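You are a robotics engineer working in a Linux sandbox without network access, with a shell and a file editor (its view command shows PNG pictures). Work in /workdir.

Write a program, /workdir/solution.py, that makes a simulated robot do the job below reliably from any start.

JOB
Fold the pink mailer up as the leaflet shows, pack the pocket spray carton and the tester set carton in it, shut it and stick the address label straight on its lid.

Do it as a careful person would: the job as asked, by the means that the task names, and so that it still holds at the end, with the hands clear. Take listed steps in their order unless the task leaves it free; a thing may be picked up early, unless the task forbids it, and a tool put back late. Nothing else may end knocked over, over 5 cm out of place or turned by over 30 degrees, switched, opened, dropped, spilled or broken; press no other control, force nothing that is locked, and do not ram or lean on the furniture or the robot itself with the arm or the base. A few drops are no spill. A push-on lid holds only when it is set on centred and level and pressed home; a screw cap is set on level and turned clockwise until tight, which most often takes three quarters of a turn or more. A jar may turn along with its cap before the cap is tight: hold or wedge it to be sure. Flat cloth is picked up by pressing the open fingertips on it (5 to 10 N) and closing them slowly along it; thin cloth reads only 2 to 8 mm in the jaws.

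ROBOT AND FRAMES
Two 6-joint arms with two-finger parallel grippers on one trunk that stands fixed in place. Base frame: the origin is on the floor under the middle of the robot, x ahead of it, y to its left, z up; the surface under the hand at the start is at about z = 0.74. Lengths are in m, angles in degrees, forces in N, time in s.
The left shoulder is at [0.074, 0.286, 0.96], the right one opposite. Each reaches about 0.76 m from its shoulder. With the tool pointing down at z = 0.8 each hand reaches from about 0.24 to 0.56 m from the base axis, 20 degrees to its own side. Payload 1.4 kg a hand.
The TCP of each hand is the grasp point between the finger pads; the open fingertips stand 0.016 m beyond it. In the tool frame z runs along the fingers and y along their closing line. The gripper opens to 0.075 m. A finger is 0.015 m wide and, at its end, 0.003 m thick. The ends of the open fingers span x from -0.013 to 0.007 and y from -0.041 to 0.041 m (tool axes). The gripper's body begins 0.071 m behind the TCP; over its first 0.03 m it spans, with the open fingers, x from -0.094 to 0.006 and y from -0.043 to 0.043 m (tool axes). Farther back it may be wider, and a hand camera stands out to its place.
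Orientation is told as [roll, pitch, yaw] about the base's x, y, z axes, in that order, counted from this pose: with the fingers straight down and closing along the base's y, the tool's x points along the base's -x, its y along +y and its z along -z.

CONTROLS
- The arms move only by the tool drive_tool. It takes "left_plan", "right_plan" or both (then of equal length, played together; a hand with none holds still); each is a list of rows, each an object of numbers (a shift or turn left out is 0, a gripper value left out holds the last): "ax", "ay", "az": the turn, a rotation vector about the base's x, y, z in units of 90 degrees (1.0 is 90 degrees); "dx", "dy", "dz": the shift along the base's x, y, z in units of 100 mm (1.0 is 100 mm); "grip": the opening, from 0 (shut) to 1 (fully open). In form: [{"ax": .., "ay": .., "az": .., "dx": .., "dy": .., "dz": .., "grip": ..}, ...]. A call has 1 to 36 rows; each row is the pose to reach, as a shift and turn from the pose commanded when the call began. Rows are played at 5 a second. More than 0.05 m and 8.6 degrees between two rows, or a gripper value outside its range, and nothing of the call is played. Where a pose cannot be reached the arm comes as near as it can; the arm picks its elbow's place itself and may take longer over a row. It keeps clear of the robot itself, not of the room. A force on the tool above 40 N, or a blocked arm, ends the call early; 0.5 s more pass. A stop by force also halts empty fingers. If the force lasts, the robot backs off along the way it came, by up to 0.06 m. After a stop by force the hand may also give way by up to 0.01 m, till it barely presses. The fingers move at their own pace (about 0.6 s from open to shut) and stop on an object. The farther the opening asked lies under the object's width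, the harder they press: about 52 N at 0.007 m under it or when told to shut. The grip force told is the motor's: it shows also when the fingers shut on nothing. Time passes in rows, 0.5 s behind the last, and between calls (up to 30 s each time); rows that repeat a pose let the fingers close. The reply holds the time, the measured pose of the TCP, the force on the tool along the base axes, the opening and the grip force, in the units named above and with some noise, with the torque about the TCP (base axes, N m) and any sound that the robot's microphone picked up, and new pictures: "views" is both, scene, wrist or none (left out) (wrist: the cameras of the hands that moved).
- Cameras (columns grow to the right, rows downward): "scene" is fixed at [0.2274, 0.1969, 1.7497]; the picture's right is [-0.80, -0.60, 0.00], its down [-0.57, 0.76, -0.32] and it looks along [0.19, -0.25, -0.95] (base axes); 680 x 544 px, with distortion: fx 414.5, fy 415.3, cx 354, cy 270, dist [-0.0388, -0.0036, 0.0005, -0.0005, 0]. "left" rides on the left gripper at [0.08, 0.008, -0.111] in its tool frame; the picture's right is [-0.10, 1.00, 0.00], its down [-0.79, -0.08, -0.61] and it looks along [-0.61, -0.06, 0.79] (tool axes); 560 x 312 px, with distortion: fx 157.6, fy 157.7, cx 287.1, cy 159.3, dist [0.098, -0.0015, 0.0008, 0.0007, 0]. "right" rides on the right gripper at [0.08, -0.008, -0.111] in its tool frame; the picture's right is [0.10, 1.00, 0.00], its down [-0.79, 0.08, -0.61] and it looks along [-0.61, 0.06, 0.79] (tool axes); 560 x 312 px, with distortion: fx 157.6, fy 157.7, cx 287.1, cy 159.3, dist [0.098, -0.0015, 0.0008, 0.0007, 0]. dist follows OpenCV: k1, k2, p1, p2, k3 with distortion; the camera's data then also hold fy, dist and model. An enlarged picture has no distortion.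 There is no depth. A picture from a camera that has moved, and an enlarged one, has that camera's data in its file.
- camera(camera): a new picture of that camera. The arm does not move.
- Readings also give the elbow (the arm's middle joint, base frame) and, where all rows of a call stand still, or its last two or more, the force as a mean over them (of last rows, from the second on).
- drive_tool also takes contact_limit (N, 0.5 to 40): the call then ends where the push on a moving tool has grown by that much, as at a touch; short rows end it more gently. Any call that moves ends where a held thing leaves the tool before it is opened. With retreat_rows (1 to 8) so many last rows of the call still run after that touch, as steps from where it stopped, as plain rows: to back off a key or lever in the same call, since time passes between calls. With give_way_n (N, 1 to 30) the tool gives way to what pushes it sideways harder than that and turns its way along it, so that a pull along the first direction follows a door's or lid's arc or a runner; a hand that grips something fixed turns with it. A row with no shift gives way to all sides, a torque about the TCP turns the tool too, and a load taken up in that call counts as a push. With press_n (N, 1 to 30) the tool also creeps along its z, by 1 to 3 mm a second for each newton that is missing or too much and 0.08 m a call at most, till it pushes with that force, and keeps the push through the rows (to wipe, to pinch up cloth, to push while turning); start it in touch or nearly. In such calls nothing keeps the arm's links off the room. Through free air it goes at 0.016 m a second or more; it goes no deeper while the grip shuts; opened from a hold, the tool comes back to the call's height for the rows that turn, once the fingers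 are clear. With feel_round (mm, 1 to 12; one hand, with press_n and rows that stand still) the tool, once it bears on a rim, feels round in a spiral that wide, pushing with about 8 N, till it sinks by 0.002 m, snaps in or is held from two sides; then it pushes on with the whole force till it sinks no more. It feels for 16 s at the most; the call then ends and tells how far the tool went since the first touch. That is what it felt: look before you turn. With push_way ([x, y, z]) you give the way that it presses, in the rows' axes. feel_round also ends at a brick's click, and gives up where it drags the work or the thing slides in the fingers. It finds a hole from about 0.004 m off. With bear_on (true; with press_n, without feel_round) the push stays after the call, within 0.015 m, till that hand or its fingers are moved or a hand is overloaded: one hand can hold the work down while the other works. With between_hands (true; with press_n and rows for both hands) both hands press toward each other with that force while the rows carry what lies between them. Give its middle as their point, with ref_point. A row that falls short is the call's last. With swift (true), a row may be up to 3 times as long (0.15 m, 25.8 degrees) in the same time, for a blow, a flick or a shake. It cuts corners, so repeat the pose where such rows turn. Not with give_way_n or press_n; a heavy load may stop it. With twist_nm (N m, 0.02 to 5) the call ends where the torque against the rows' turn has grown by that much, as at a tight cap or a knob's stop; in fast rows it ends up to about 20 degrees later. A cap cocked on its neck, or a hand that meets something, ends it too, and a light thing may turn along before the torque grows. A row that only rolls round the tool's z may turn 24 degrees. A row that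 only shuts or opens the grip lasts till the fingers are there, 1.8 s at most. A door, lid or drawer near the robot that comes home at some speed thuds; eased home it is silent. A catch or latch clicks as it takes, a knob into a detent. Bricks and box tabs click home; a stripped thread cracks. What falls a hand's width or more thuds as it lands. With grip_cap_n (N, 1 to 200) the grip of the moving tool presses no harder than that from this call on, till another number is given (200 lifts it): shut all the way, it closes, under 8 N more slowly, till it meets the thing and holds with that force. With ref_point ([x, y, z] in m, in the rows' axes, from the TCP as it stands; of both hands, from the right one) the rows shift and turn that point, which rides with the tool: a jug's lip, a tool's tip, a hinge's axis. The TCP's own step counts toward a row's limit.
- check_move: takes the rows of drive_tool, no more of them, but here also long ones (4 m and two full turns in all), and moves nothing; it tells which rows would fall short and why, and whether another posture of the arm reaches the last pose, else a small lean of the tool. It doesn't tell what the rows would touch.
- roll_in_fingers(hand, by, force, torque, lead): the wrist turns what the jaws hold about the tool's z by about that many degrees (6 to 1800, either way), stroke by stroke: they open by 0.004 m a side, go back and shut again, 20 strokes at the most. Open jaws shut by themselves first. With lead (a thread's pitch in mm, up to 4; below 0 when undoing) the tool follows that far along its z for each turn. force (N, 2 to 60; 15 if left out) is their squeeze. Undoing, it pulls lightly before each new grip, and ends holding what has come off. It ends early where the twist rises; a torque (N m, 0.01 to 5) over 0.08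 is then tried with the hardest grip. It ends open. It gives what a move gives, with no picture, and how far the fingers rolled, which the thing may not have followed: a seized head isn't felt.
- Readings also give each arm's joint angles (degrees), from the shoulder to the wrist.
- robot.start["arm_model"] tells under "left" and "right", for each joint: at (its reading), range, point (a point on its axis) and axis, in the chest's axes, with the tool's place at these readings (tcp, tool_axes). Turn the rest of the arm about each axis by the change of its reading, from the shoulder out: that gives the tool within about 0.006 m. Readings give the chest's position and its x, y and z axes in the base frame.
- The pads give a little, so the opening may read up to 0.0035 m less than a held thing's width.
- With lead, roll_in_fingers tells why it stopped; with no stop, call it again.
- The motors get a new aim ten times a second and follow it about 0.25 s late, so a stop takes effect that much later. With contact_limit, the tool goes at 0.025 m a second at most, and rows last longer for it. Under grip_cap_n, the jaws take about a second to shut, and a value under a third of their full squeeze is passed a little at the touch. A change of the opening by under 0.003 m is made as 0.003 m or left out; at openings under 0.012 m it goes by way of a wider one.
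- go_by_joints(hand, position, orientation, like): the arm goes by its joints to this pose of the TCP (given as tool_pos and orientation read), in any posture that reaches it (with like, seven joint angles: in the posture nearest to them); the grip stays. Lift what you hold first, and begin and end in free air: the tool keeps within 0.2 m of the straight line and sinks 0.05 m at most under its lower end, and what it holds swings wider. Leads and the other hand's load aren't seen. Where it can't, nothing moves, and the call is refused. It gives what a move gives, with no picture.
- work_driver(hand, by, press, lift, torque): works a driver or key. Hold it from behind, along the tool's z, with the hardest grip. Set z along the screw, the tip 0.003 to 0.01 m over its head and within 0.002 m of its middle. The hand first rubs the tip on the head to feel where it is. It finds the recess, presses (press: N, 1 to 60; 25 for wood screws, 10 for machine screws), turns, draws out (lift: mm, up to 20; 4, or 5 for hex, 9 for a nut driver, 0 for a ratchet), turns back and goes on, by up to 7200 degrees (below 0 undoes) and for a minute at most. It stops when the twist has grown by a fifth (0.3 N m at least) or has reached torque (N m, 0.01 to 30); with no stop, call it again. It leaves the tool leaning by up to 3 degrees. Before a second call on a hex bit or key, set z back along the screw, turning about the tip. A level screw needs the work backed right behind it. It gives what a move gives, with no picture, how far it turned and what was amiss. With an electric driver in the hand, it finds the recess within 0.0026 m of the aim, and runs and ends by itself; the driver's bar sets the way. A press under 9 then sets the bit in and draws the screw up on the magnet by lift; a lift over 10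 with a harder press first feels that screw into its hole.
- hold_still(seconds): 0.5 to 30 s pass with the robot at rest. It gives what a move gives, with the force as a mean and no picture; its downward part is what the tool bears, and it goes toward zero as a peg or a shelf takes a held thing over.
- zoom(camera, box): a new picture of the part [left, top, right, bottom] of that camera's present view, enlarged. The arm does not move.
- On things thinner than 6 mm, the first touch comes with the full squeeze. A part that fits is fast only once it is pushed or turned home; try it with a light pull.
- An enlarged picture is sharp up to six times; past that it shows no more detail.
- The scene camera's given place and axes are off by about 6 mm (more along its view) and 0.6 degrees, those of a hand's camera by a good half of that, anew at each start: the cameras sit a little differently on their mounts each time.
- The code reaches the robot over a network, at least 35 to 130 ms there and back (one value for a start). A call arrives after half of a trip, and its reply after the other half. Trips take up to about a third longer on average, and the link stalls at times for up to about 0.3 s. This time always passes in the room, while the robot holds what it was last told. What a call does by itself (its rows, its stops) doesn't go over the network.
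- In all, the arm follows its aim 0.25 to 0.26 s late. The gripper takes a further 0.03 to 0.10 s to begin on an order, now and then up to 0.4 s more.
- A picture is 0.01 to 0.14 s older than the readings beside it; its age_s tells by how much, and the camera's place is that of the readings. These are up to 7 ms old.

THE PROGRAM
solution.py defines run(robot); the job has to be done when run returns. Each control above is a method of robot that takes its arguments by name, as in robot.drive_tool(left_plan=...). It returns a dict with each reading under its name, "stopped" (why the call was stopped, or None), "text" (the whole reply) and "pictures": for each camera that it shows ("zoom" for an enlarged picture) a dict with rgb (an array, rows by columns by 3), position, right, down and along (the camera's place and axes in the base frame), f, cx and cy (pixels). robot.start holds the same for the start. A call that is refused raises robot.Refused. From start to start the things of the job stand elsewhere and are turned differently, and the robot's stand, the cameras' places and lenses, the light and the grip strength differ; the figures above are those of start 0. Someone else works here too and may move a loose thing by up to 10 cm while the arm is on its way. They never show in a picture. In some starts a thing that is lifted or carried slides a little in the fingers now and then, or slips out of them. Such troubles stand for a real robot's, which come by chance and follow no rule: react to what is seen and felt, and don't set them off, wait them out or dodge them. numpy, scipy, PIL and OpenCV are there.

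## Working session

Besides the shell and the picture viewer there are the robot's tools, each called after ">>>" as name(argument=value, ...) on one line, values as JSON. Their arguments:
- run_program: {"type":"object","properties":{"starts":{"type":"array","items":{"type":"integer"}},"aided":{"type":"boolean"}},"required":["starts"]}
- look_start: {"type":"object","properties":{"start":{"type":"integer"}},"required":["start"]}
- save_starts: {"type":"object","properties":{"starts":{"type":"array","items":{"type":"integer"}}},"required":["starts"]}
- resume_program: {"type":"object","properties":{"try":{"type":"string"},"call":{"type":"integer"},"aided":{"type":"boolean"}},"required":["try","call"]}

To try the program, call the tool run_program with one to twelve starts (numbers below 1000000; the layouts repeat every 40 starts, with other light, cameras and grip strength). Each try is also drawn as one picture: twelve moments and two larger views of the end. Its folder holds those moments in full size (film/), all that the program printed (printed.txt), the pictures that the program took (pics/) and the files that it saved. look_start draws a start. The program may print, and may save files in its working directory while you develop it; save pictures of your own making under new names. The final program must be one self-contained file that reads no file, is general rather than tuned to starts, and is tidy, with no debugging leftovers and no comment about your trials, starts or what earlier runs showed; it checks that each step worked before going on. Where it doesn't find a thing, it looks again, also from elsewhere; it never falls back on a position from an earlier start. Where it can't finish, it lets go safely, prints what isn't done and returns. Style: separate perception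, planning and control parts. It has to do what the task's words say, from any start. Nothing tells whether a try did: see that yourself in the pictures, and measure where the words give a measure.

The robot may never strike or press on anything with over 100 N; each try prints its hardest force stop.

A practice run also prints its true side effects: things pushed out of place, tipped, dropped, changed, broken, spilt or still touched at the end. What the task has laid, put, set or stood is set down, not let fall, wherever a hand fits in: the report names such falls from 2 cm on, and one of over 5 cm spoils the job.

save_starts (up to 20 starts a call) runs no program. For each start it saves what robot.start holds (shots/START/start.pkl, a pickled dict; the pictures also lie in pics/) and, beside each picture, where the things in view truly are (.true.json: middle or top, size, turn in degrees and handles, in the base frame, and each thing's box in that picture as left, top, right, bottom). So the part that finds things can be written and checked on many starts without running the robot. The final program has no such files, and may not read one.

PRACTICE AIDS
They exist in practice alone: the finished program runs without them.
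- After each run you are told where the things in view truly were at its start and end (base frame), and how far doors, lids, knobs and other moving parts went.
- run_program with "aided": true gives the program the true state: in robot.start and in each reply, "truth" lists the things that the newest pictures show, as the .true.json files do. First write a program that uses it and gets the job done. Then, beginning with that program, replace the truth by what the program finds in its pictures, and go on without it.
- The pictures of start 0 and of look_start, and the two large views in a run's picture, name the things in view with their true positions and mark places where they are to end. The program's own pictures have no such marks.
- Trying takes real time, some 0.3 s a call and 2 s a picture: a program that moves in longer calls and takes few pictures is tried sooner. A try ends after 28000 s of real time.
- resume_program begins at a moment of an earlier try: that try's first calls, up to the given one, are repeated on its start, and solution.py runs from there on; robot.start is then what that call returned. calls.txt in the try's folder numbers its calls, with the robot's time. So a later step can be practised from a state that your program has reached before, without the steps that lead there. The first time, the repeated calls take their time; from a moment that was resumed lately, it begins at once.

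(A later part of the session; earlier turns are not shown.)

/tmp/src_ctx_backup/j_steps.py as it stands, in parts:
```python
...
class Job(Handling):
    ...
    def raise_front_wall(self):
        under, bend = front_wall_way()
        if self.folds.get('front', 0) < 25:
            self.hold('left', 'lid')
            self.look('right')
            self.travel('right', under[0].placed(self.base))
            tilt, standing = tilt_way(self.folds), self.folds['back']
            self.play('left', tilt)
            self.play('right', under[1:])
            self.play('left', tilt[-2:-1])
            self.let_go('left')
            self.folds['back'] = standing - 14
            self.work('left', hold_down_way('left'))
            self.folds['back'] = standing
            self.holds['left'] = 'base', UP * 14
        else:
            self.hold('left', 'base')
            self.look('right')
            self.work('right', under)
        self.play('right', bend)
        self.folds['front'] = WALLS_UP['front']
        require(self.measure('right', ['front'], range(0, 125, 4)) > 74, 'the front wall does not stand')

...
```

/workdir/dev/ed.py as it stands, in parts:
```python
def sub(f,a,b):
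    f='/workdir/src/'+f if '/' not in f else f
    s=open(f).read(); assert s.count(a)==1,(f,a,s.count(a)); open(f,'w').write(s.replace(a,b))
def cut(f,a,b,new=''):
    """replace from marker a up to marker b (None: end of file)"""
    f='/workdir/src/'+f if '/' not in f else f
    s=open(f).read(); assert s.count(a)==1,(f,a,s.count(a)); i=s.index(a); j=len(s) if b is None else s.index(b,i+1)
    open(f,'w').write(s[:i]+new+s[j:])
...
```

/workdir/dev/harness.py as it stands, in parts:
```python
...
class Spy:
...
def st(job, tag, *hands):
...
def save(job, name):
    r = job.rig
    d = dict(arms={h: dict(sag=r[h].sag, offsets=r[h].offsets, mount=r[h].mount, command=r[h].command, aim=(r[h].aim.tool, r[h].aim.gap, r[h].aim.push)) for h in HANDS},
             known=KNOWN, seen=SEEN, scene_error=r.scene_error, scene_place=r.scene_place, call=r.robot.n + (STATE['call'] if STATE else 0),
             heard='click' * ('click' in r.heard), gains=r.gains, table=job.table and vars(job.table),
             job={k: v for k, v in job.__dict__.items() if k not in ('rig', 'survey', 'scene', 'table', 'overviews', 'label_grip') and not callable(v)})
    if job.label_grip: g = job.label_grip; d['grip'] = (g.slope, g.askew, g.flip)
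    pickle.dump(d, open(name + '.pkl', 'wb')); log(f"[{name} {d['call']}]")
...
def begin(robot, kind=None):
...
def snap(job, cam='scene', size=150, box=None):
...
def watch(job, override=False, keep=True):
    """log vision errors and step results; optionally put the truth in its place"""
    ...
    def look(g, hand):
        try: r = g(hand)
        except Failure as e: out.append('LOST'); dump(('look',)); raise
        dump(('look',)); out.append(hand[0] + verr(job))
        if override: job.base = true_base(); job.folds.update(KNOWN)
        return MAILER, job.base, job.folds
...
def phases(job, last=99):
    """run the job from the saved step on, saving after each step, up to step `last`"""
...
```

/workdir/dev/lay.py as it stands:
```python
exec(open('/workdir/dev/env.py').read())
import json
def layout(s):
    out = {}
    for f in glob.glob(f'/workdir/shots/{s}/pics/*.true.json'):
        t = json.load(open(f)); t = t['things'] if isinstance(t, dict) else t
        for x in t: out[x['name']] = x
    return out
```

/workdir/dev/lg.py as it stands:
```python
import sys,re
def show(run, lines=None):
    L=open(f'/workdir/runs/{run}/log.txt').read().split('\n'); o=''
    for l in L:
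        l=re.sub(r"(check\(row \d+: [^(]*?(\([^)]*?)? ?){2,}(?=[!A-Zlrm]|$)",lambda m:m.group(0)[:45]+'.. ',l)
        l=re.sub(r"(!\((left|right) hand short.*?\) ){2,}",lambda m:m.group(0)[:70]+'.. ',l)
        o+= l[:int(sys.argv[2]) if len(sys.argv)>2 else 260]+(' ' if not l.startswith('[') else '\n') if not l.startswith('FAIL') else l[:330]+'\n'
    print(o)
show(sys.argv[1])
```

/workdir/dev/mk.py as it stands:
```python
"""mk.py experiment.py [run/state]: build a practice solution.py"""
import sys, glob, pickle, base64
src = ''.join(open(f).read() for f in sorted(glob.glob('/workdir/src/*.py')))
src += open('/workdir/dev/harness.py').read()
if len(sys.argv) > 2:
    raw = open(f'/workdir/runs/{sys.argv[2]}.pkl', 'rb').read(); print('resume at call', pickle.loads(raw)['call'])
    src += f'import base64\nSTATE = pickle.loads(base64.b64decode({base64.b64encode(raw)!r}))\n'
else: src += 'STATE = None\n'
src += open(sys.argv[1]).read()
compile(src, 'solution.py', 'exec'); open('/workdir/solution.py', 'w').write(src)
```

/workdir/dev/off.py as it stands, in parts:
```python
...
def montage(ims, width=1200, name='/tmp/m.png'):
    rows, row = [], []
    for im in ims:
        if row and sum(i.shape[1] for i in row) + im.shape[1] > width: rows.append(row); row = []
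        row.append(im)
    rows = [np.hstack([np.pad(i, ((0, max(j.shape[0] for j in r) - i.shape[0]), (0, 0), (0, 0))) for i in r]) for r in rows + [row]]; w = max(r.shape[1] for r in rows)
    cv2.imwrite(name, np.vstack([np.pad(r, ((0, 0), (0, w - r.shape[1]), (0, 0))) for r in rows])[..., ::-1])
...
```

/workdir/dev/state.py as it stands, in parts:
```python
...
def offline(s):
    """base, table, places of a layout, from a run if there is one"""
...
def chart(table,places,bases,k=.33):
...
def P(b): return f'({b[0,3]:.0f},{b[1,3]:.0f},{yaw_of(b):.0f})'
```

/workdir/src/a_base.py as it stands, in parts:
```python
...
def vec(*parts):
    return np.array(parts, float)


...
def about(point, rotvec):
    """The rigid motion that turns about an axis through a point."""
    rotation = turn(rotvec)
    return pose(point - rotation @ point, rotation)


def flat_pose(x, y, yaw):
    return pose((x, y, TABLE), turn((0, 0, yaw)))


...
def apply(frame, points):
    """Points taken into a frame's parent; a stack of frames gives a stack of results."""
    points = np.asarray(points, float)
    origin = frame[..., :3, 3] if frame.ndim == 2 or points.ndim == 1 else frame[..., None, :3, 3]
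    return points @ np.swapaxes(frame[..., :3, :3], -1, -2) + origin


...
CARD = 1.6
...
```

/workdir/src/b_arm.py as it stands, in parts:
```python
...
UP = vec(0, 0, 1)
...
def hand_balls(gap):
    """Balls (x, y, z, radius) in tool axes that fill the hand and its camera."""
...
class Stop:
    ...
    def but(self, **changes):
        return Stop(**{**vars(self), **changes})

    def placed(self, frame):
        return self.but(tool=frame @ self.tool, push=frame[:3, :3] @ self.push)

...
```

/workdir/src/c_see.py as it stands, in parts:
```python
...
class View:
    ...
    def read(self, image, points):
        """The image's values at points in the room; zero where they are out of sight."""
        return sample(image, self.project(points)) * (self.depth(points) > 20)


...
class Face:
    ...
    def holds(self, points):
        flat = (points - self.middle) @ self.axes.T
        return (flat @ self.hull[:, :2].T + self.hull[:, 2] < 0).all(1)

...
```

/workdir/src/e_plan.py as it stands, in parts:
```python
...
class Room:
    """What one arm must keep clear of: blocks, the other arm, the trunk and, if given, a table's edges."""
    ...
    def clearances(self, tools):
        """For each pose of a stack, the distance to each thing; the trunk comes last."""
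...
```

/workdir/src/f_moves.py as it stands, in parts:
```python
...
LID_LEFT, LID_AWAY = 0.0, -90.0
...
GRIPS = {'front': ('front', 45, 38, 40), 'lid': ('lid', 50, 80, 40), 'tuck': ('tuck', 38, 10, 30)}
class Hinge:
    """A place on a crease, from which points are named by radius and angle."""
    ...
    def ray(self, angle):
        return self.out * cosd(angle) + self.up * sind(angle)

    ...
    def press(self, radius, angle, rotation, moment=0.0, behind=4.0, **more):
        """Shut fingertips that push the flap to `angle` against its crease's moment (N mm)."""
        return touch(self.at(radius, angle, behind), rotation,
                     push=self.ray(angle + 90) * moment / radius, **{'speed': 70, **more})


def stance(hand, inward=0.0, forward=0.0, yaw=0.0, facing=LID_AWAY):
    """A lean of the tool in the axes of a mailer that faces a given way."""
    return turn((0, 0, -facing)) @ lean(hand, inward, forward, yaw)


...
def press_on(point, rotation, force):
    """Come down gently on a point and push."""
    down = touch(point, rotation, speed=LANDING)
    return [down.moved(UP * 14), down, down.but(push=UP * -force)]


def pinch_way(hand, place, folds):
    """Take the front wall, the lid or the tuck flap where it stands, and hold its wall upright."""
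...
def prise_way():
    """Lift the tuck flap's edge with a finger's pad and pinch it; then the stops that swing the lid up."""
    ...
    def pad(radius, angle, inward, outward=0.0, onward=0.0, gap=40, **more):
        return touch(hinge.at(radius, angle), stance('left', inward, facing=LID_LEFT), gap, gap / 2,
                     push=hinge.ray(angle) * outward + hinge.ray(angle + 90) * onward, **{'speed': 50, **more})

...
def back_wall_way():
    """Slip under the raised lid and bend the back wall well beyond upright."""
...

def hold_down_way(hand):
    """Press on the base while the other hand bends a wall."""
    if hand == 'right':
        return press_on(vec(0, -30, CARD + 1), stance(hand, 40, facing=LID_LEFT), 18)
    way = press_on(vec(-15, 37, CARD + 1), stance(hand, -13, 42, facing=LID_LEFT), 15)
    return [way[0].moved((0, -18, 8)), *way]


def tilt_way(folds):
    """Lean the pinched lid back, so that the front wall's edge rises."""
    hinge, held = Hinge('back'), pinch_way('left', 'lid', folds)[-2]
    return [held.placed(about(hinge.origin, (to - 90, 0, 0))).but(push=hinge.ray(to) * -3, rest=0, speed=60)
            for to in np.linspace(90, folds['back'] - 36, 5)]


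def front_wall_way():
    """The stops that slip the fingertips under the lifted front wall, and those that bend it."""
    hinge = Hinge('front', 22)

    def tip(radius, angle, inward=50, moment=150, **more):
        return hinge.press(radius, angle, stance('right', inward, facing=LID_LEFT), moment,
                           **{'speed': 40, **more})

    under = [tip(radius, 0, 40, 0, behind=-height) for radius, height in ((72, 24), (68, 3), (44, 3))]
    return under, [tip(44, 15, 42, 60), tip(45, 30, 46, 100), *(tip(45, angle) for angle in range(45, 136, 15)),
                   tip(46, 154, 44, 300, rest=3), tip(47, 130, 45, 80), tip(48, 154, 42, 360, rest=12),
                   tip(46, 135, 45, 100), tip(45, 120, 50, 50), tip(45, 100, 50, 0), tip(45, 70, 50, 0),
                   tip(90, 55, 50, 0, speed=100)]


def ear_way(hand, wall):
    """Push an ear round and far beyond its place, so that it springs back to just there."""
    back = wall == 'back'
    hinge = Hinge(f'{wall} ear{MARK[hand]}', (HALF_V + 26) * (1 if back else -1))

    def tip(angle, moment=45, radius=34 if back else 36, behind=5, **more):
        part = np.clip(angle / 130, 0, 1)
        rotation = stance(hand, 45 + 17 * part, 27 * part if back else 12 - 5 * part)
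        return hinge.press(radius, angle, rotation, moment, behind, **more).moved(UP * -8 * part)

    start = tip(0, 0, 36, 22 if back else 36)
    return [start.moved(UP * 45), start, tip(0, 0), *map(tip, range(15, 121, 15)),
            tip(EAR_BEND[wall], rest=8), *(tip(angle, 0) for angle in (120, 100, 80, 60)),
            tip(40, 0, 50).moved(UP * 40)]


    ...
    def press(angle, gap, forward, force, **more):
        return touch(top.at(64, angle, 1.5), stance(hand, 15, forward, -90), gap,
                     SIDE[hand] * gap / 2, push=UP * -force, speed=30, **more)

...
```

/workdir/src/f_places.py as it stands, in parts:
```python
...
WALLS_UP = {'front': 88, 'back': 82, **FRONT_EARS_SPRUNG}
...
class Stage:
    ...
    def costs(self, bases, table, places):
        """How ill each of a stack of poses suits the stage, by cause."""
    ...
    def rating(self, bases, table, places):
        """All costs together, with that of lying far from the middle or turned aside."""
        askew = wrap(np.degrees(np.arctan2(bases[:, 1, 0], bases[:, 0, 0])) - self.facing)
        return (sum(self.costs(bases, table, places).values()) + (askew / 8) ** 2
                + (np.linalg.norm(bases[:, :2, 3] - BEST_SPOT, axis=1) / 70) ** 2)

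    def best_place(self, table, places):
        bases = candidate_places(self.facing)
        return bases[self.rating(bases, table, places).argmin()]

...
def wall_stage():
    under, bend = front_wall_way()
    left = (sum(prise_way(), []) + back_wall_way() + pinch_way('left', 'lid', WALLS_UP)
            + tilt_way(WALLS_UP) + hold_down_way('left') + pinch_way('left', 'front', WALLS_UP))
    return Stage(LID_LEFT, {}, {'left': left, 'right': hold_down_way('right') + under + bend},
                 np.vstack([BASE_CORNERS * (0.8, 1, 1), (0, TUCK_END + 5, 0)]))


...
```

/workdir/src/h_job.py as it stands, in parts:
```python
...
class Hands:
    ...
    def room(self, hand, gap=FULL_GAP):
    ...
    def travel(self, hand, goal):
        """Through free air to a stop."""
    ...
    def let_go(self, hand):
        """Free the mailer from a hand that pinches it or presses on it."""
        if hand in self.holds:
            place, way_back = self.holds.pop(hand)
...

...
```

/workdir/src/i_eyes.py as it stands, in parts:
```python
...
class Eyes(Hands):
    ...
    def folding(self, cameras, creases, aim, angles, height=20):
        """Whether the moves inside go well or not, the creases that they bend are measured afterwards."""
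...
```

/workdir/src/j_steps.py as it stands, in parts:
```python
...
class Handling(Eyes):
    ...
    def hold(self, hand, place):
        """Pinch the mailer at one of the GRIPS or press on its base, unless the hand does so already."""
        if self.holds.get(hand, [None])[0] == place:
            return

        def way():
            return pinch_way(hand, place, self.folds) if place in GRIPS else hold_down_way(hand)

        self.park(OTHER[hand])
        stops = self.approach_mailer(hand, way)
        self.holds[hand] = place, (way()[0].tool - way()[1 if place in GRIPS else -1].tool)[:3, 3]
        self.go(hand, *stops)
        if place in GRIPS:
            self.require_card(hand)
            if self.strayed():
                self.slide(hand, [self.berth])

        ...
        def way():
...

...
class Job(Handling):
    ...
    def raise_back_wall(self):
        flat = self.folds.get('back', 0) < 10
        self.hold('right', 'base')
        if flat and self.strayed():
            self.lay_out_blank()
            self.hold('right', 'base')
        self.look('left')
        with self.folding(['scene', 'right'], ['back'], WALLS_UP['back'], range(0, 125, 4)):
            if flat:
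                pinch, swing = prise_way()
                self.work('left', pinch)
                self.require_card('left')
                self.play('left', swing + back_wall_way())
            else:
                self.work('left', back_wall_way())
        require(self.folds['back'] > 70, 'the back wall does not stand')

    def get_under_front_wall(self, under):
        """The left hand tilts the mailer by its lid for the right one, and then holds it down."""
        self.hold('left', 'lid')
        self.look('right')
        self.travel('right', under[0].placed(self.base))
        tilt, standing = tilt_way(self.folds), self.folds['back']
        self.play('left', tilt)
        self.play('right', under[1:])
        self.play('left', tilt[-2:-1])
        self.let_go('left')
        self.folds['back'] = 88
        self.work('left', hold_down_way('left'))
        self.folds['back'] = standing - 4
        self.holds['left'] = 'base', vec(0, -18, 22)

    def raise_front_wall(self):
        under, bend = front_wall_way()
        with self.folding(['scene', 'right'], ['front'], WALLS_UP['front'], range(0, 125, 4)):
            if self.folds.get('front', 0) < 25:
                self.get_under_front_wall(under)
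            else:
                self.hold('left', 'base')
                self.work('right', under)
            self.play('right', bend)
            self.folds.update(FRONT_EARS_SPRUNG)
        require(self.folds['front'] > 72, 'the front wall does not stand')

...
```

```bash
cd /workdir; for s in 3 4 5 7 8 9; do echo "== $s"; python dev/lg.py 108_start$s 260 | grep -v "^FAIL roll\|^GAVE\|^FAIL shut" | head -7; done
```

```text
== 3
calibrate  lay_out_blank(496,-78,0) la<3,-2,1> sp<4,-0,0> te<-1,-0,1> la<3,-2,1>  calibrate  [s3 88]
raise_back_wall r<-1,-2,0> l<-1,-0,-0> m<0,0,-0 B81/80> B=80 [s4 118]
FAIL raise_front_wall: the front wall does not stand l<1,2,-0> r<-1,-2,0> m<0,-1,0 F39/39> B=70 F=39
raise_front_wall CLEAR@158(the front wall does not stand) l<1,1,-0> m<-0,-1,0 F88/86> F=86 fe+=-6 fe-=-6 [s5 190]
put_aside spray sp<3,-1,-0> sp<-3,-3,-0>  bring l front(420,30,-90) l<0,1,0> F=89 [s6 221]
fold_ears r r<-1,-0,-0> m<-1,-0,0 fe+85/82> l<-3,1,-0> r<-1,0,0> m<-1,0,0 be+90/89> m<-1,0,0 fe+85/82> B=88 be+=89 F=86 fe+=82 L=3 [s7 260]
roll_side_wall r r<-1,0,0> !!STOP@271(stopped in row 29 (right hand): the held thing left the tool; the comm) !(heard: click) m<2,1,-1 o+90/90> F=88 fe+=89 i+=96 o+=90 t+=84 [s8 282]
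== 4
calibrate  lay_out_blank(442,-136,-7) la<-1,-9,0> sp<-1,0,1> te<1,0,0> la<-1,-9,0>  calibrate  [s3 100]
raise_back_wall r<-5,-3,-0> l<-0,0,0> m<0,0,-0 B82/81> B=81 [s4 130]
FAIL raise_front_wall: the front wall does not stand l<3,-2,-0> r<-4,-0,-1 B79/90> m<0,0,-0 fe--13/0 F-0/0> B=66
FAIL raise_front_wall: the front wall does not stand CLEAR@169(the front wall does not stand) l<2,-0,-0 fe--9/0> CLEAR@182(the fingers missed the card) m<2,-2,1 B54/64 F21/0> 
FAIL raise_front_wall: the front wall does not stand CLEAR@194(the front wall does not stand) l<2,-4,-0 B53/64 fe+13/0 F27/0> CLEAR@207(the fingers missed the card) m<0,-2,1 B52/64 fe+12/0 F20/0> B=64
== 5
calibrate  lay_out_blank(448,-9,9) la<2,-1,1> sp<-1,-1,1> te<-0,-1,-1> la<2,-1,1>  calibrate  [s3 100]
raise_back_wall r<-3,2,0> l<0,1,-0> m<0,0,-0 B80/80> B=80 [s4 130]
raise_front_wall l<1,-0,-0> r<-1,2,-0> m<-0,-22,-0 B83/60 fe--14/0 F90/1> B=60 [s5 168]
put_aside spray sp<5,2,-0> sp<1,1,-0>  FAIL bring l front: the mailer is not where it was l<74,6,-10 B83/60 fe--16/0 F88/1> MOVED LOST B=67
FAIL bring l front: the fingers missed the card CLEAR@212(the mailer is not where it was) l<20,5,-3 B84/67 fe+11/1 fe--16/0 F102/1> MOVED l<17,8,2 B76/68 fe+11/1 F107/1> MOVED l<18,7,1 B77/69 fe+11/1 F105/1> B=55 F=56
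FAIL bring l front: the fingers missed the card CLEAR@250(the fingers missed the card) l<14,-5,-7 B88/61 fe+11/1 F98/26> MOVED l<3,-10,-12 B84/61 fe+13/1 F99/26> MOVED l<5,-12,-12 B83/61 fe+13/1 F104/26> B=60 F=50 fe-=4
== 7
calibrate  lay_out_blank(428,-60,0) la<1,-5,-0> sp<1,1,-0> te<-1,2,-0> la<1,-5,-0>  calibrate  [s3 100]
raise_back_wall r<-3,-1,0> l<-1,-0,0> m<-1,-0,-0 B81/81> B=81 [s4 130]
raise_front_wall l<1,-1,-0> r<-2,0,0> m<10,-23,-1 B93/61 fe+-15/0 fe--15/-0 F124/2> B=61 F=2 [s5 168]
bring l front(345,45,-74) l<4,-36,-5 B98/61 fe--15/-0 F124/2> MOVED l<8,-33,-4 B99/61 fe--15/-0 F123/2> B=67 F=83 o+=2 [s6 187]
fold_ears r r<2,7,0 B92/67 fe--15/-0 F123/84> m<2,5,-1 B89/67 fe+85/75 fe--11/-0 F124/85> l<-3,-3,0 fe+85/75 fe--11/-0 F124/48> r<-1,-2,-0 fe+85/74 fe--11/-0 F124/48> m<-1,-2,1 fe+85/74 fe--11/-0 F124/48 be+80/86> m<-1,-2,1 fe+95/74 fe--11/-0 F124/48> B=88 be+ [s7 226]
== 8
calibrate  put_aside tester la<-1,-5,-0> sp<1,1,-0> te<1,1,-1> la<-1,-5,-0> te<-1,4,-0> te<-6,4,-0>  lay_out_blank(434,-29,2)  calibrate  [s3 119]
raise_back_wall r<-4,-2,0> l<-2,-1,-0> m<0,0,-0 B81/81> B=81 [s4 149]
raise_front_wall l<0,1,0> r<-3,-2,-1 B77/88> m<-1,-0,0 fe+-13/-2 F88/85> B=72 F=85 fe+=-2 fe-=-2 [s5 187]
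bring l front(420,90,-90) l<-1,1,0 fe+-13/-2> F=90 [s6 199]
fold_ears r r<-1,-1,-0> m<-1,-1,-0 fe+85/84> l<-1,-0,-1> r<-1,-1,0> m<-1,-1,-0 be+90/89> m<-1,-1,0 fe+85/84> B=88 be+=89 F=85 fe+=84 L=2 [s7 238]
roll_side_wall r r<-1,-1,-0> !!STOP@249(stopped in row 29 (right hand): the held thing left the tool; the comm) !(heard: click) m<2,-0,-0 o+90/90> F=88 fe+=89 i+=94 o+=90 t+=85 [s8 260]
lock_side_wall r  [s9 262]
== 9
calibrate  put_aside spray la<7,2,1> sp<-2,1,1> te<-2,-1,1> la<7,2,1> sp<-1,6,0> sp<-10,9,1>  lay_out_blank(445,44,13)  calibrate  [s3 107]
FAIL raise_back_wall: the back wall does not stand r<-1,-1,-0> l<-1,2,-0> CLEAR@122(the fingers missed the card) m<-0,0,-0 B-0/0> 
raise_back_wall CLEAR@136(the back wall does not stand) r<-2,0,-0> l<-1,3,-0> m<0,1,-0 B78/79> B=79 [s4 171]
raise_front_wall l<1,-1,0> r<-1,-0,1> m<9,-24,-0 B88/60 fe+-15/0 fe--15/0 F124/1> B=60 [s5 211]
bring l front(435,60,-90) l<71,-9,-12 B88/60 fe+-12/0 fe--10/0 F125/1> MOVED l<71,3,-10 B98/60 fe+-11/0 fe--10/0 F125/1> MOVED l<46,-2,-4 B101/60 F128/1> !!STOP@239(stopped in row 6 (left hand): the held thing left the tool; the comman) B=64 F=75 [s6 242]
FAIL fold_ears r: the fingers missed the card r<5,60,-23 B91/64 fe--8/0 F127/75> m<-3,60,-24 B87/65 fe+85/-21 fe--11/0 F126/80> l<-2,41,17 B89/67 fe+85/-21 fe--11/0 F126/45> B=67 F=45 fe+=-21
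FAIL fold_ears r: the fingers missed the card CLEAR@265(the fingers missed the card) l<1,41,18 B88/67 fe+85/-21 fe--11/0 F126/45> 
```

```bash
cd /workdir; python - <<'E'
import cv2,glob,numpy as np
ims=[]
for s in (4,5,7,9):
    f=f'runs/108_start{s}/snaps.png'; im=cv2.imread(f)
    if im is not None: ims.append(cv2.resize(im[:270,:680],(510,202)) if im.shape[1]>=680 else cv2.resize(np.pad(im[:270],((0,0),(0,680-im.shape[1]),(0,0))),(510,202)))
while len(ims)<4: ims.append(ims[0]*0)
cv2.imwrite('/tmp/m.png',np.vstack([np.hstack(ims[:2]),np.hstack(ims[2:])]))
E
```

```text
(no output)
```

View /tmp/m.png

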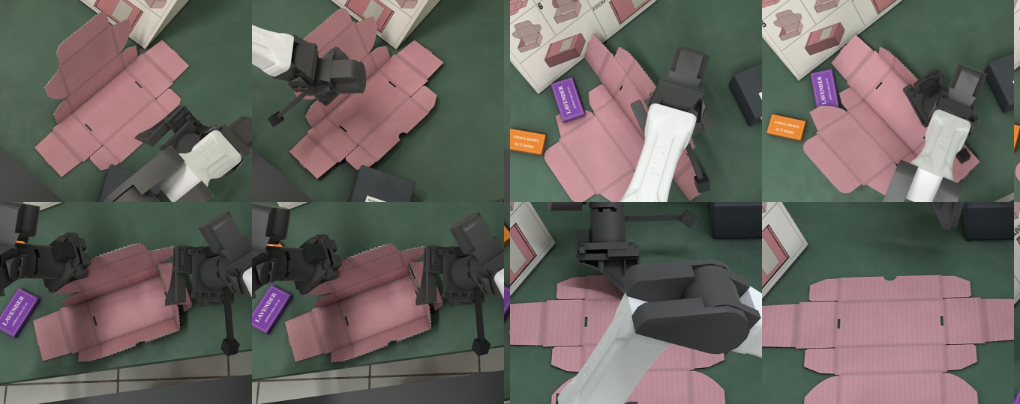

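```bash
cd /workdir; cat > /tmp/e.py <<'E'
exec(open('/workdir/dev/ed.py').read())
cut('f_moves.py', "def hold_down_way(hand):", "def tilt_way", '''def hold_down_way(hand, v=15):
    """Press on the base while the other hand bends a wall."""
    if hand == 'right':
        return press_on(vec(0, -30, CARD + 1), stance(hand, 40, facing=LID_LEFT), 18)
    return press_on(vec(-15, v, CARD + 1), stance(hand, -11, 42, facing=LID_LEFT), 18)


def step_back_way():
    """The left hand's fingers move towards the back wall, to give the front wall room."""
    above, down, _ = hold_down_way('left')
    return [down, above.but(speed=40), *hold_down_way('left', 36)]


''')
cut('f_moves.py', "def front_wall_way():", "def ear_way", '''def front_wall_way():
    """The stops that slip the fingertips under the lifted front wall, that raise it and that bend it over."""
    hinge = Hinge('front', 22)

    def tip(radius, angle, inward=50, moment=150, **more):
        return hinge.press(radius, angle, stance('right', inward, facing=LID_LEFT), moment,
                           **{'speed': 40, **more})

    under = [tip(radius, 0, 40, 0, behind=-height) for radius, height in ((72, 24), (68, 3), (44, 3))]
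    rise = [tip(44, 15, 42, 60), tip(45, 30, 46, 100), *(tip(45, angle) for angle in range(45, 106, 15)),
            tip(45, 80, 50, 50), tip(45, 55, 50, 0)]
    return under, rise, [tip(45, 75, 50, 70), *(tip(45, angle) for angle in range(90, 136, 15)),
                         tip(46, 154, 44, 300, rest=3), tip(47, 130, 45, 80), tip(48, 154, 42, 360, rest=12),
                         tip(46, 135, 45, 100), tip(45, 120, 50, 50), tip(45, 100, 50, 0), tip(45, 70, 50, 0),
                         tip(90, 55, 50, 0, speed=100)]


''')
sub('j_steps.py', "self.holds['left'] = 'base', vec(0, -18, 22)\n", "self.holds['left'] = 'base', UP * 14\n")
sub('j_steps.py', "way()[1 if place in GRIPS else -1]", "way()[1]")
sub('j_steps.py', """        under, bend = front_wall_way()
        with self.folding(['scene', 'right'], ['front'], WALLS_UP['front'], range(0, 125, 4)):""", """        under, rise, bend = front_wall_way()
        with self.folding(['scene', 'right'], ['front'], WALLS_UP['front'], range(0, 101, 4)):""")
sub('j_steps.py', """            self.play('right', bend)
""", """            self.play('right', rise)
            self.play('left', step_back_way())
            self.holds['left'] = 'base', vec(0, -18, 22)
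            self.play('right', bend)
""")
sub('j_steps.py', "['back'], WALLS_UP['back'], range(0, 125, 4))", "['back'], WALLS_UP['back'], range(0, 101, 4))")
sub('f_places.py', """    under, bend = front_wall_way()
""", "")
sub('f_places.py', "hold_down_way('right') + under + bend}", "sum(front_wall_way(), hold_down_way('right'))}")
E
python /tmp/e.py
cat > dev/x2.py <<'E'
def run(robot):
    job = begin(robot); watch(job); OPT['stop'] = True; OPT['verbose'] = True
    play = job.play
    def traced(hand, way, **k): play(hand, way, **k); st(job, hand[0] + str(len(way)), 'right', 'left')
    job.play = traced
    phases(job, 5)
E
python dev/mk.py dev/x2.py 108_start4/s4
```

```text
resume at call 130
```

>>> resume_program(try="108_start4", call=130, aided=true)

```text
start 4: the program ran to its end; ended at 357 s after 57 calls; force stops 0; side effects: none; picture: runs/109_start4/film.png
truly, at the start (base frame, m): pink mailer middle [0.289, 0.006, 0.741], turned -83.0 degrees; pocket spray carton middle [0.242, 0.289, 0.749], turned -132.0 degrees; pink mailer inside top [0.293, 0.006, 0.742], turned -83.0 degrees; tester set carton middle [0.52, 0.275, 0.748], turned 1.0 degrees; address label middle [0.23, -0.312, 0.815], turned -67.0 degrees; pink mailer right outer wall middle [0.303, -0.11, 0.741], turned to -0.0 degrees (shut 90.0, open 0.0); pink mailer right wall top middle [0.307, -0.142, 0.741], turned to -0.0 degrees (shut 90.0, open 0.0); pink mailer left inner wall middle [0.266, 0.184, 0.741], turned to 0.0 degrees (shut 90.0, open 0.0); pink mailer right inner wall middle [0.311, -0.173, 0.741], turned to -0.0 degrees (shut 90.0, open 0.0); pink mailer right back ear middle [0.38, -0.09, 0.741], turned to 0.0 degrees (shut 90.0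, open 0.0); pink mailer left wall top middle [0.27, 0.153, 0.741], turned to -0.0 degrees (shut 90.0, open 0.0); pink mailer right front ear middle [0.224, -0.11, 0.741], turned to -0.0 degrees (shut 90.0, open 0.0); pink mailer left back ear middle [0.354, 0.121, 0.741], turned to 0.0 degrees (shut 90.0, open 0.0); pink mailer left outer wall middle [0.274, 0.121, 0.741], turned to -0.0 degrees (shut 90.0, open 0.0); pink mailer back wall middle [0.369, 0.016, 0.741], turned to -0.0 degrees (shut 90.0, open 0.0); pink mailer left lid wing middle [0.436, 0.124, 0.741], turned to 0.0 degrees (shut 90.0, open 0.0)
truly, at the end (base frame, m): pink mailer middle [0.435, -0.136, 0.741], turned -7.0 degrees; pocket spray carton middle [0.242, 0.289, 0.749], turned -132.0 degrees; pink mailer inside top [0.435, -0.132, 0.742], turned -7.0 degrees; tester set carton middle [0.52, 0.275, 0.748], turned 1.0 degrees; address label middle [0.23, -0.312, 0.815], turned -67.0 degrees; label feeder middle [0.27, -0.295, 0.777], turned -67.0 degrees; pink mailer left front ear middle [0.319, -0.201, 0.741], turned to 0.4 degrees (shut 90.0, open 0.0); pink mailer front wall middle [0.425, -0.215, 0.741], turned to 0.1 degrees (shut 90.0, open 0.0); pink mailer left outer wall middle [0.319, -0.121, 0.742], turned to 0.6 degrees (shut 90.0, open 0.0); pink mailer left wall top middle [0.287, -0.117, 0.742], turned to -0.0 degrees (shut 90.0, open 0.0); pink mailer right front ear middle [0.531, -0.227, 0.741], turned to 0.0 degrees (shut 90.0, open 0.0); pink mailer left inner wall middle [0.256, -0.114, 0.742], turned to 0.0 degrees (shut 90.0, open 0.0); pink mailer left back ear middle [0.337, -0.06, 0.766], turned to -0.8 degrees (shut 90.0, open 0.0); pink mailer back wall middle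 [0.443, -0.072, 0.768], turned to 64.4 degrees (shut 90.0, open 0.0); pink mailer left lid wing middle [0.349, -0.025, 0.839], turned to -0.0 degrees (shut 90.0, open 0.0); pink mailer lid middle [0.447, -0.038, 0.839], turned to -0.8 degrees (shut 90.0, open 0.0)
truly, parts that move: pink mailer right outer wall turns from 90 (shut) to 0 (open) degrees: -0 at the start, -0.1 to 0.1 on the way, 0 at the end; pink mailer right wall top turns from 90 (shut) to 0 (open) degrees: -0 at the start, -0.4 to -0 on the way, -0.3 at the end; pink mailer left inner wall turns from 90 (shut) to 0 (open) degrees: 0 at the start, 0 to 0 on the way, 0 at the end; pink mailer right inner wall turns from 90 (shut) to 0 (open) degrees: -0 at the start, -0 to 0.5 on the way, 0.3 at the end; pink mailer right back ear turns from 90 (shut) to 0 (open) degrees: 0 at the start, -8.6 to 0.2 on the way, -0.8 at the end; pink mailer left wall top turns from 90 (shut) to 0 (open) degrees: -0 at the start, -0 to -0 on the way, -0 at the end; pink mailer right front ear turns from 90 (shut) to 0 (open) degrees: -0 at the start, -0 to 0.1 on the way, 0 at the end; pink mailer left back ear turns from 90 (shut) to 0 (open) degrees: 0 at the start, -8.6 to 0.5 on the way, -0.8 at the end
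l5: r[20 -123 25] lag[2 0 0] F[0 0 0] g0 l[-42 153 97] lag[-8 0 -2] F[-4 1 1] g2 box[4 1 1]y0t1 B=46 L=-3
r2: r[26 -106 2] lag[-4 11 2] F[-1 3 -1] g0 l[-42 153 97] lag[-8 0 -2] F[-4 0 0] g2 box[4 2 1]y1 
l1: r[25 -102 2] lag[-3 7 2] F[-1 2 0] g0 l[-42 134 115] lag[-8 -2 -2] F[-3 0 -1] g2 box[3 2 0]y1 B=55 L=-1
l2: r[24 -100 2] lag[-2 5 2] F[-1 1 0] g0 l[-12 12 11] lag[-3 3 -9] F[0 1 -15] g0 box[4 2 0]y1 B=64
r9: r[23 -79 36] lag[-1 -2 -1] F[-1 -1 0] g0 l[-12 12 11] lag[-3 3 -9] F[0 1 -15] g0 box[4 2 0]y1 
l5: r[23 -79 36] lag[-1 -2 -1] F[-1 -1 0] g0 l[-12 34 11] lag[-3 2 -8] F[0 0 -15] g0 box[4 2 0]y1 
r13: r[22 -108 69] lag[0 1 3] F[-1 0 0] g0 l[-12 34 11] lag[-3 2 -8] F[0 0 -15] g0 box[4 2 0]y1 
FAIL raise_front_wall: the front wall does not stand l<4,-2,-1> r<-4,-1,-1 B78/90> m<-0,-0,-0 fe--15/0 F-1/0>
```

```bash
cd /workdir; cat > dev/x2.py <<'E'
def run(robot):
    job = begin(robot); watch(job); OPT['stop'] = True; OPT['verbose'] = True
    under = front_wall_way()[0]
    job.hold('left', 'lid'); job.look('right'); job.travel('right', under[0].placed(job.base)); save(job, 'h')
    hinge, held = Hinge('back'), pinch_way('left', 'lid', job.folds)[-2]
    def to(a, p=-3): return held.placed(about(hinge.origin, (a - 90, 0, 0))).but(push=hinge.ray(a) * p, rest=0, speed=60)
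    for a in (80, 70, 60, 50, 42, 34, 26):
        job.play('left', [to(a)]); st(job, str(a), 'left')
        if a in (42, 26): snap(job, size=160); snap(job, 'right')
    job.play('right', under[1:]); st(job, 'under', 'right')
    job.play('left', [to(a) for a in range(36, 91, 9)]); st(job, 'up', 'left')
    job.let_go('left'); st(job, 'free', 'right')
E
python dev/mk.py dev/x2.py 108_start4/s4
```

```text
resume at call 130
```

>>> resume_program(try="108_start4", call=130, aided=true)

```text
start 4: the program ran to its end; ended at 296 s after 52 calls; force stops 0; side effects: none; picture: runs/110_start4/film.png
truly, at the start (base frame, m): pink mailer middle [0.289, 0.006, 0.741], turned -83.0 degrees; pocket spray carton middle [0.242, 0.289, 0.749], turned -132.0 degrees; pink mailer inside top [0.293, 0.006, 0.742], turned -83.0 degrees; tester set carton middle [0.52, 0.275, 0.748], turned 1.0 degrees; address label middle [0.23, -0.312, 0.815], turned -67.0 degrees; pink mailer right outer wall middle [0.303, -0.11, 0.741], turned to -0.0 degrees (shut 90.0, open 0.0); pink mailer right wall top middle [0.307, -0.142, 0.741], turned to -0.0 degrees (shut 90.0, open 0.0); pink mailer left inner wall middle [0.266, 0.184, 0.741], turned to 0.0 degrees (shut 90.0, open 0.0); pink mailer right inner wall middle [0.311, -0.173, 0.741], turned to -0.0 degrees (shut 90.0, open 0.0); pink mailer right back ear middle [0.38, -0.09, 0.741], turned to 0.0 degrees (shut 90.0, open 0.0); pink mailer left wall top middle [0.27, 0.153, 0.741], turned to -0.0 degrees (shut 90.0, open 0.0); pink mailer right front ear middle [0.224, -0.11, 0.741], turned to -0.0 degrees (shut 90.0, open 0.0); pink mailer left back ear middle [0.354, 0.121, 0.741], turned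 to 0.0 degrees (shut 90.0, open 0.0); pink mailer left outer wall middle [0.274, 0.121, 0.741], turned to -0.0 degrees (shut 90.0, open 0.0); pink mailer back wall middle [0.369, 0.016, 0.741], turned to -0.0 degrees (shut 90.0, open 0.0); pink mailer left lid wing middle [0.436, 0.124, 0.741], turned to 0.0 degrees (shut 90.0, open 0.0)
truly, at the end (base frame, m): pink mailer middle [0.433, -0.134, 0.741], turned -6.0 degrees; pocket spray carton middle [0.242, 0.289, 0.749], turned -132.0 degrees; pink mailer inside top [0.434, -0.13, 0.742], turned -6.0 degrees; tester set carton middle [0.52, 0.275, 0.748], turned 1.0 degrees; address label middle [0.23, -0.312, 0.815], turned -67.0 degrees; pink mailer front wall middle [0.424, -0.214, 0.741], turned to 0.0 degrees (shut 90.0, open 0.0); pink mailer right front ear middle [0.53, -0.225, 0.741], turned to 0.0 degrees (shut 90.0, open 0.0); pink mailer tuck flap middle [0.448, -0.007, 0.909], turned to 0.5 degrees (shut 90.0, open 0.0); pink mailer left front ear middle [0.318, -0.201, 0.741], turned to 0.5 degrees (shut 90.0, open 0.0); pink mailer right outer wall middle [0.549, -0.147, 0.741], turned to 0.0 degrees (shut 90.0, open 0.0); pink mailer left lid wing middle [0.346, -0.026, 0.84], turned to -0.0 degrees (shut 90.0, open 0.0); pink mailer lid middle [0.444, -0.038, 0.84], turned to 1.1 degrees (shut 90.0, open 0.0); pink mailer right wall top middle [0.581, -0.151, 0.741], turned to -0.3 degrees (shut 90.0, open 0.0); label feeder middle [0.27, -0.295, 0.777], turned -67.0 degrees; pink mailer back wall middle [0.44, -0.071, 0.768], turned to 64.5 degrees (shut 90.0, open 0.0); pink mailer left outer wall middle [0.317, -0.121, 0.741], turned to 0.2 degrees (shut 90.0, open 0.0)
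truly, parts that move: pink mailer right outer wall turns from 90 (shut) to 0 (open) degrees: -0 at the start, -0 to 0.1 on the way, 0 at the end; pink mailer right wall top turns from 90 (shut) to 0 (open) degrees: -0 at the start, -0.3 to -0 on the way, -0.3 at the end; pink mailer left inner wall turns from 90 (shut) to 0 (open) degrees: 0 at the start, 0 to 0 on the way, 0 at the end; pink mailer right inner wall turns from 90 (shut) to 0 (open) degrees: -0 at the start, -0 to -0 on the way, -0 at the end; pink mailer right back ear turns from 90 (shut) to 0 (open) degrees: 0 at the start, -0.9 to 0 on the way, -0.9 at the end; pink mailer left wall top turns from 90 (shut) to 0 (open) degrees: -0 at the start, -0 to -0 on the way, -0 at the end; pink mailer right front ear turns from 90 (shut) to 0 (open) degrees: -0 at the start, -0 to -0 on the way, 0 at the end; pink mailer left back ear turns from 90 (shut) to 0 (open) degrees: 0 at the start, -0.9 to 0 on the way, -0.8 at the end
[h 148]
80: l[-42 74 143] lag[-8 1 -6] F[-2 0 -3] g2 box[4 1 2]y1t1 
70: l[-42 99 136] lag[-8 0 -5] F[-2 -1 -2] g2 box[4 1 2]y1t1 B=71
60: l[-42 121 124] lag[-8 0 -3] F[-3 0 -1] g2 box[4 0 2]y1t1 B=61
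50: l[-42 140 110] lag[-8 0 -3] F[-3 0 0] g2 box[4 0 2]y1t1 B=52 L=-2
42: l[-42 155 97] lag[-8 0 -3] F[-4 0 0] g2 box[4 1 2]y1t1 B=45
34: l[-42 167 81] lag[-8 -1 -3] F[-3 -1 0] g2 box[4 0 2]y0t1 B=38
26: l[-44 178 65] lag[-6 -2 -3] F[-1 -2 -1] g2 box[3 1 3]y1t1 B=31
under: r[27 -108 1] lag[-5 12 3] F[-1 4 -1] g0 box[3 2 1]y1 L=-3
up: l[-44 57 145] lag[-6 -6 -6] F[-1 -1 -3] g2 box[2 3 1]y2 B=87 L=3
free: r[25 -100 2] lag[-3 5 2] F[-1 1 0] g0 box[2 3 0]y2 B=64 L=1
```

View /workdir/runs/110_start4/snaps.png

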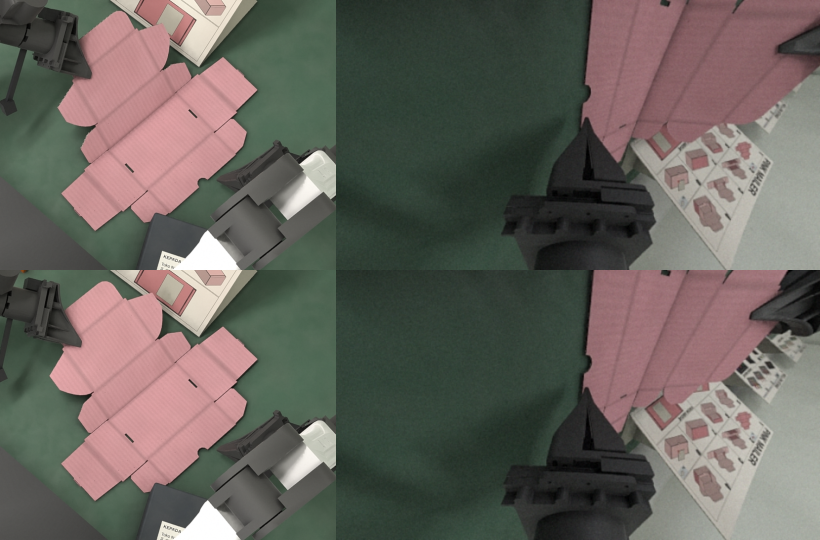

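```bash
cd /workdir; sed -n '/^class Table/,/^def camera_place/p' src/c_see.py; grep -n "^FEEDER\|^LABEL\|^CARTONS" src/*.py; cat > /tmp/a.py <<'E'
exec(open('/workdir/dev/state.py').read())
st=wall_stage(); ims=[]
for s in (4,14,9,11,5,19):
    b,t,pl=offline(s); lab={'label':pl['label']}; best=st.best_place(t,pl)
    ims.append(chart(t,pl,[(apply(best,st.card[:,:3]),(255,0,0))]))
    if s in (4,14):
        for x in (360,375,390,405):
            B=np.array([flat_pose(x,y,a) for y in range(-90,91,15) for a in (-16,-8,0,8,16)]); r=st.rating(B,t,lab); k=r.argmin()
            print(s,P(B[k]),round(r[k]),{n:round(float(v[0])) for n,v in st.costs(B[k:k+1],t,lab).items() if v[0]>1})
montage(ims,1000)
b=flat_pose(375,0,0)
for n,w in dict(prise=sum(prise_way(),[]),back=back_wall_way(),lid=pinch_way('left','lid',WALLS_UP),tilt=tilt_way(WALLS_UP),hold=hold_down_way('left'),front=pinch_way('left','front',WALLS_UP)).items():
    print(n, min(Room('left',hand_balls(s.gap),[]).clearances((b@s.tool)[None]).min() for s in w).round())
for n,w in dict(hold=hold_down_way('right'),fw=sum(front_wall_way(),[])).items():
    print(n, min(Room('right',hand_balls(s.gap),[]).clearances((b@s.tool)[None]).min() for s in w).round())
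E
python /tmp/a.py; grep -n "def montage" -A8 dev/*.py | head -14
```

```text
class Table:
    """The table's near and left edges, and the distance to what stands at its back."""

    LOW, HIGH, BACK = vec(60, -560), vec(900, 620), 470

    def __init__(self, views, covered):
        grid = level_grid(self.LOW, self.HIGH, CELL, TABLE)
        green = np.any([view.read(view.colours['green'], grid) > 0.9 for view in views], 0)
        free = cv2.morphologyEx(np.uint8(green), cv2.MORPH_OPEN, np.ones((3, 3)))
        self.near = grid[np.argmax(free.sum(1) > 30), 0, 0]
        self.left = grid[0, ::-1][np.argmax(free.sum(0)[::-1] > 30), 1]
        for block in covered:
            free |= block.distance(grid) < 14
        blocked = (free == 0) & (grid[..., 0] > self.BACK) & (grid[..., 1] < self.left - 10)
        blocked = cv2.morphologyEx(np.uint8(blocked), cv2.MORPH_OPEN, np.ones((21, 21)))
        self.room = CELL * (cv2.distanceTransform(1 - blocked, cv2.DIST_L2, 5)
                            - cv2.distanceTransform(blocked, cv2.DIST_L2, 5))

    def distance(self, points):
        cells = np.clip((points[..., :2] - self.LOW) / CELL, 0, vec(*self.room.shape) - 1).astype(int)
        return self.room[cells[..., 0], cells[..., 1]] + np.maximum(points[..., 2] - TABLE, 0) / 5

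    def inset(self, points):
        return np.minimum(points[..., 0] - self.near, self.left - points[..., 1])


# ============================================================== perception: the robot's own errors


def camera_place(view, tool, mount):
src/a_base.py:190:CARTONS = {'spray': vec(95, 52, 18), 'tester': vec(82, 46, 17)}
src/a_base.py:191:LABEL = vec(60, 80)
src/a_base.py:192:FEEDER = vec(120, 118, 75)
src/a_base.py:193:FEEDER_BEHIND_LABEL = 43.0
src/f_moves.py:294:LABEL_SPOT = pose((20, 0, WALL + CARD))
4 (360,-90,8) 175 {'trunk': 163, 'left': 1, 'label': 8}
4 (375,-60,16) 121 {'trunk': 111, 'left': 5}
4 (390,0,0) 39 {'back': 2, 'trunk': 34, 'label': 2}
4 (405,-15,0) 32 {'back': 31, 'trunk': 1}
14 (360,90,8) 192 {'trunk': 163, 'left': 26}
14 (375,30,0) 126 {'trunk': 117, 'left': 8}
14 (390,30,0) 58 {'back': 10, 'trunk': 34, 'left': 13}
14 (405,30,0) 74 {'back': 51, 'trunk': 1, 'left': 20, 'label': 1}
prise 107.0
back 107.0
lid 49.0
tilt 1.0
hold 24.0
front -4.0
hold 107.0
fw 129.0
dev/off.py:23:def montage(ims, width=1200, name='/tmp/m.png'):
dev/off.py-24-    rows, row = [], []
dev/off.py-25-    for im in ims:
dev/off.py-26-        if row and sum(i.shape[1] for i in row) + im.shape[1] > width: rows.append(row); row = []
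dev/off.py-27-        row.append(im)
dev/off.py-28-    rows = [np.hstack([np.pad(i, ((0, max(j.shape[0] for j in r) - i.shape[0]), (0, 0), (0, 0))) for i in r]) for r in rows + [row]]; w = max(r.shape[1] for r in rows)
dev/off.py-29-    cv2.imwrite(name, np.vstack([np.pad(r, ((0, 0), (0, w - r.shape[1]), (0, 0))) for r in rows])[..., ::-1])
dev/off.py-30-def dots(v, px, col=(255, 255, 0), im=None):
dev/off.py-31-    im = np.ascontiguousarray(v.rgb).copy() if im is None else im
```

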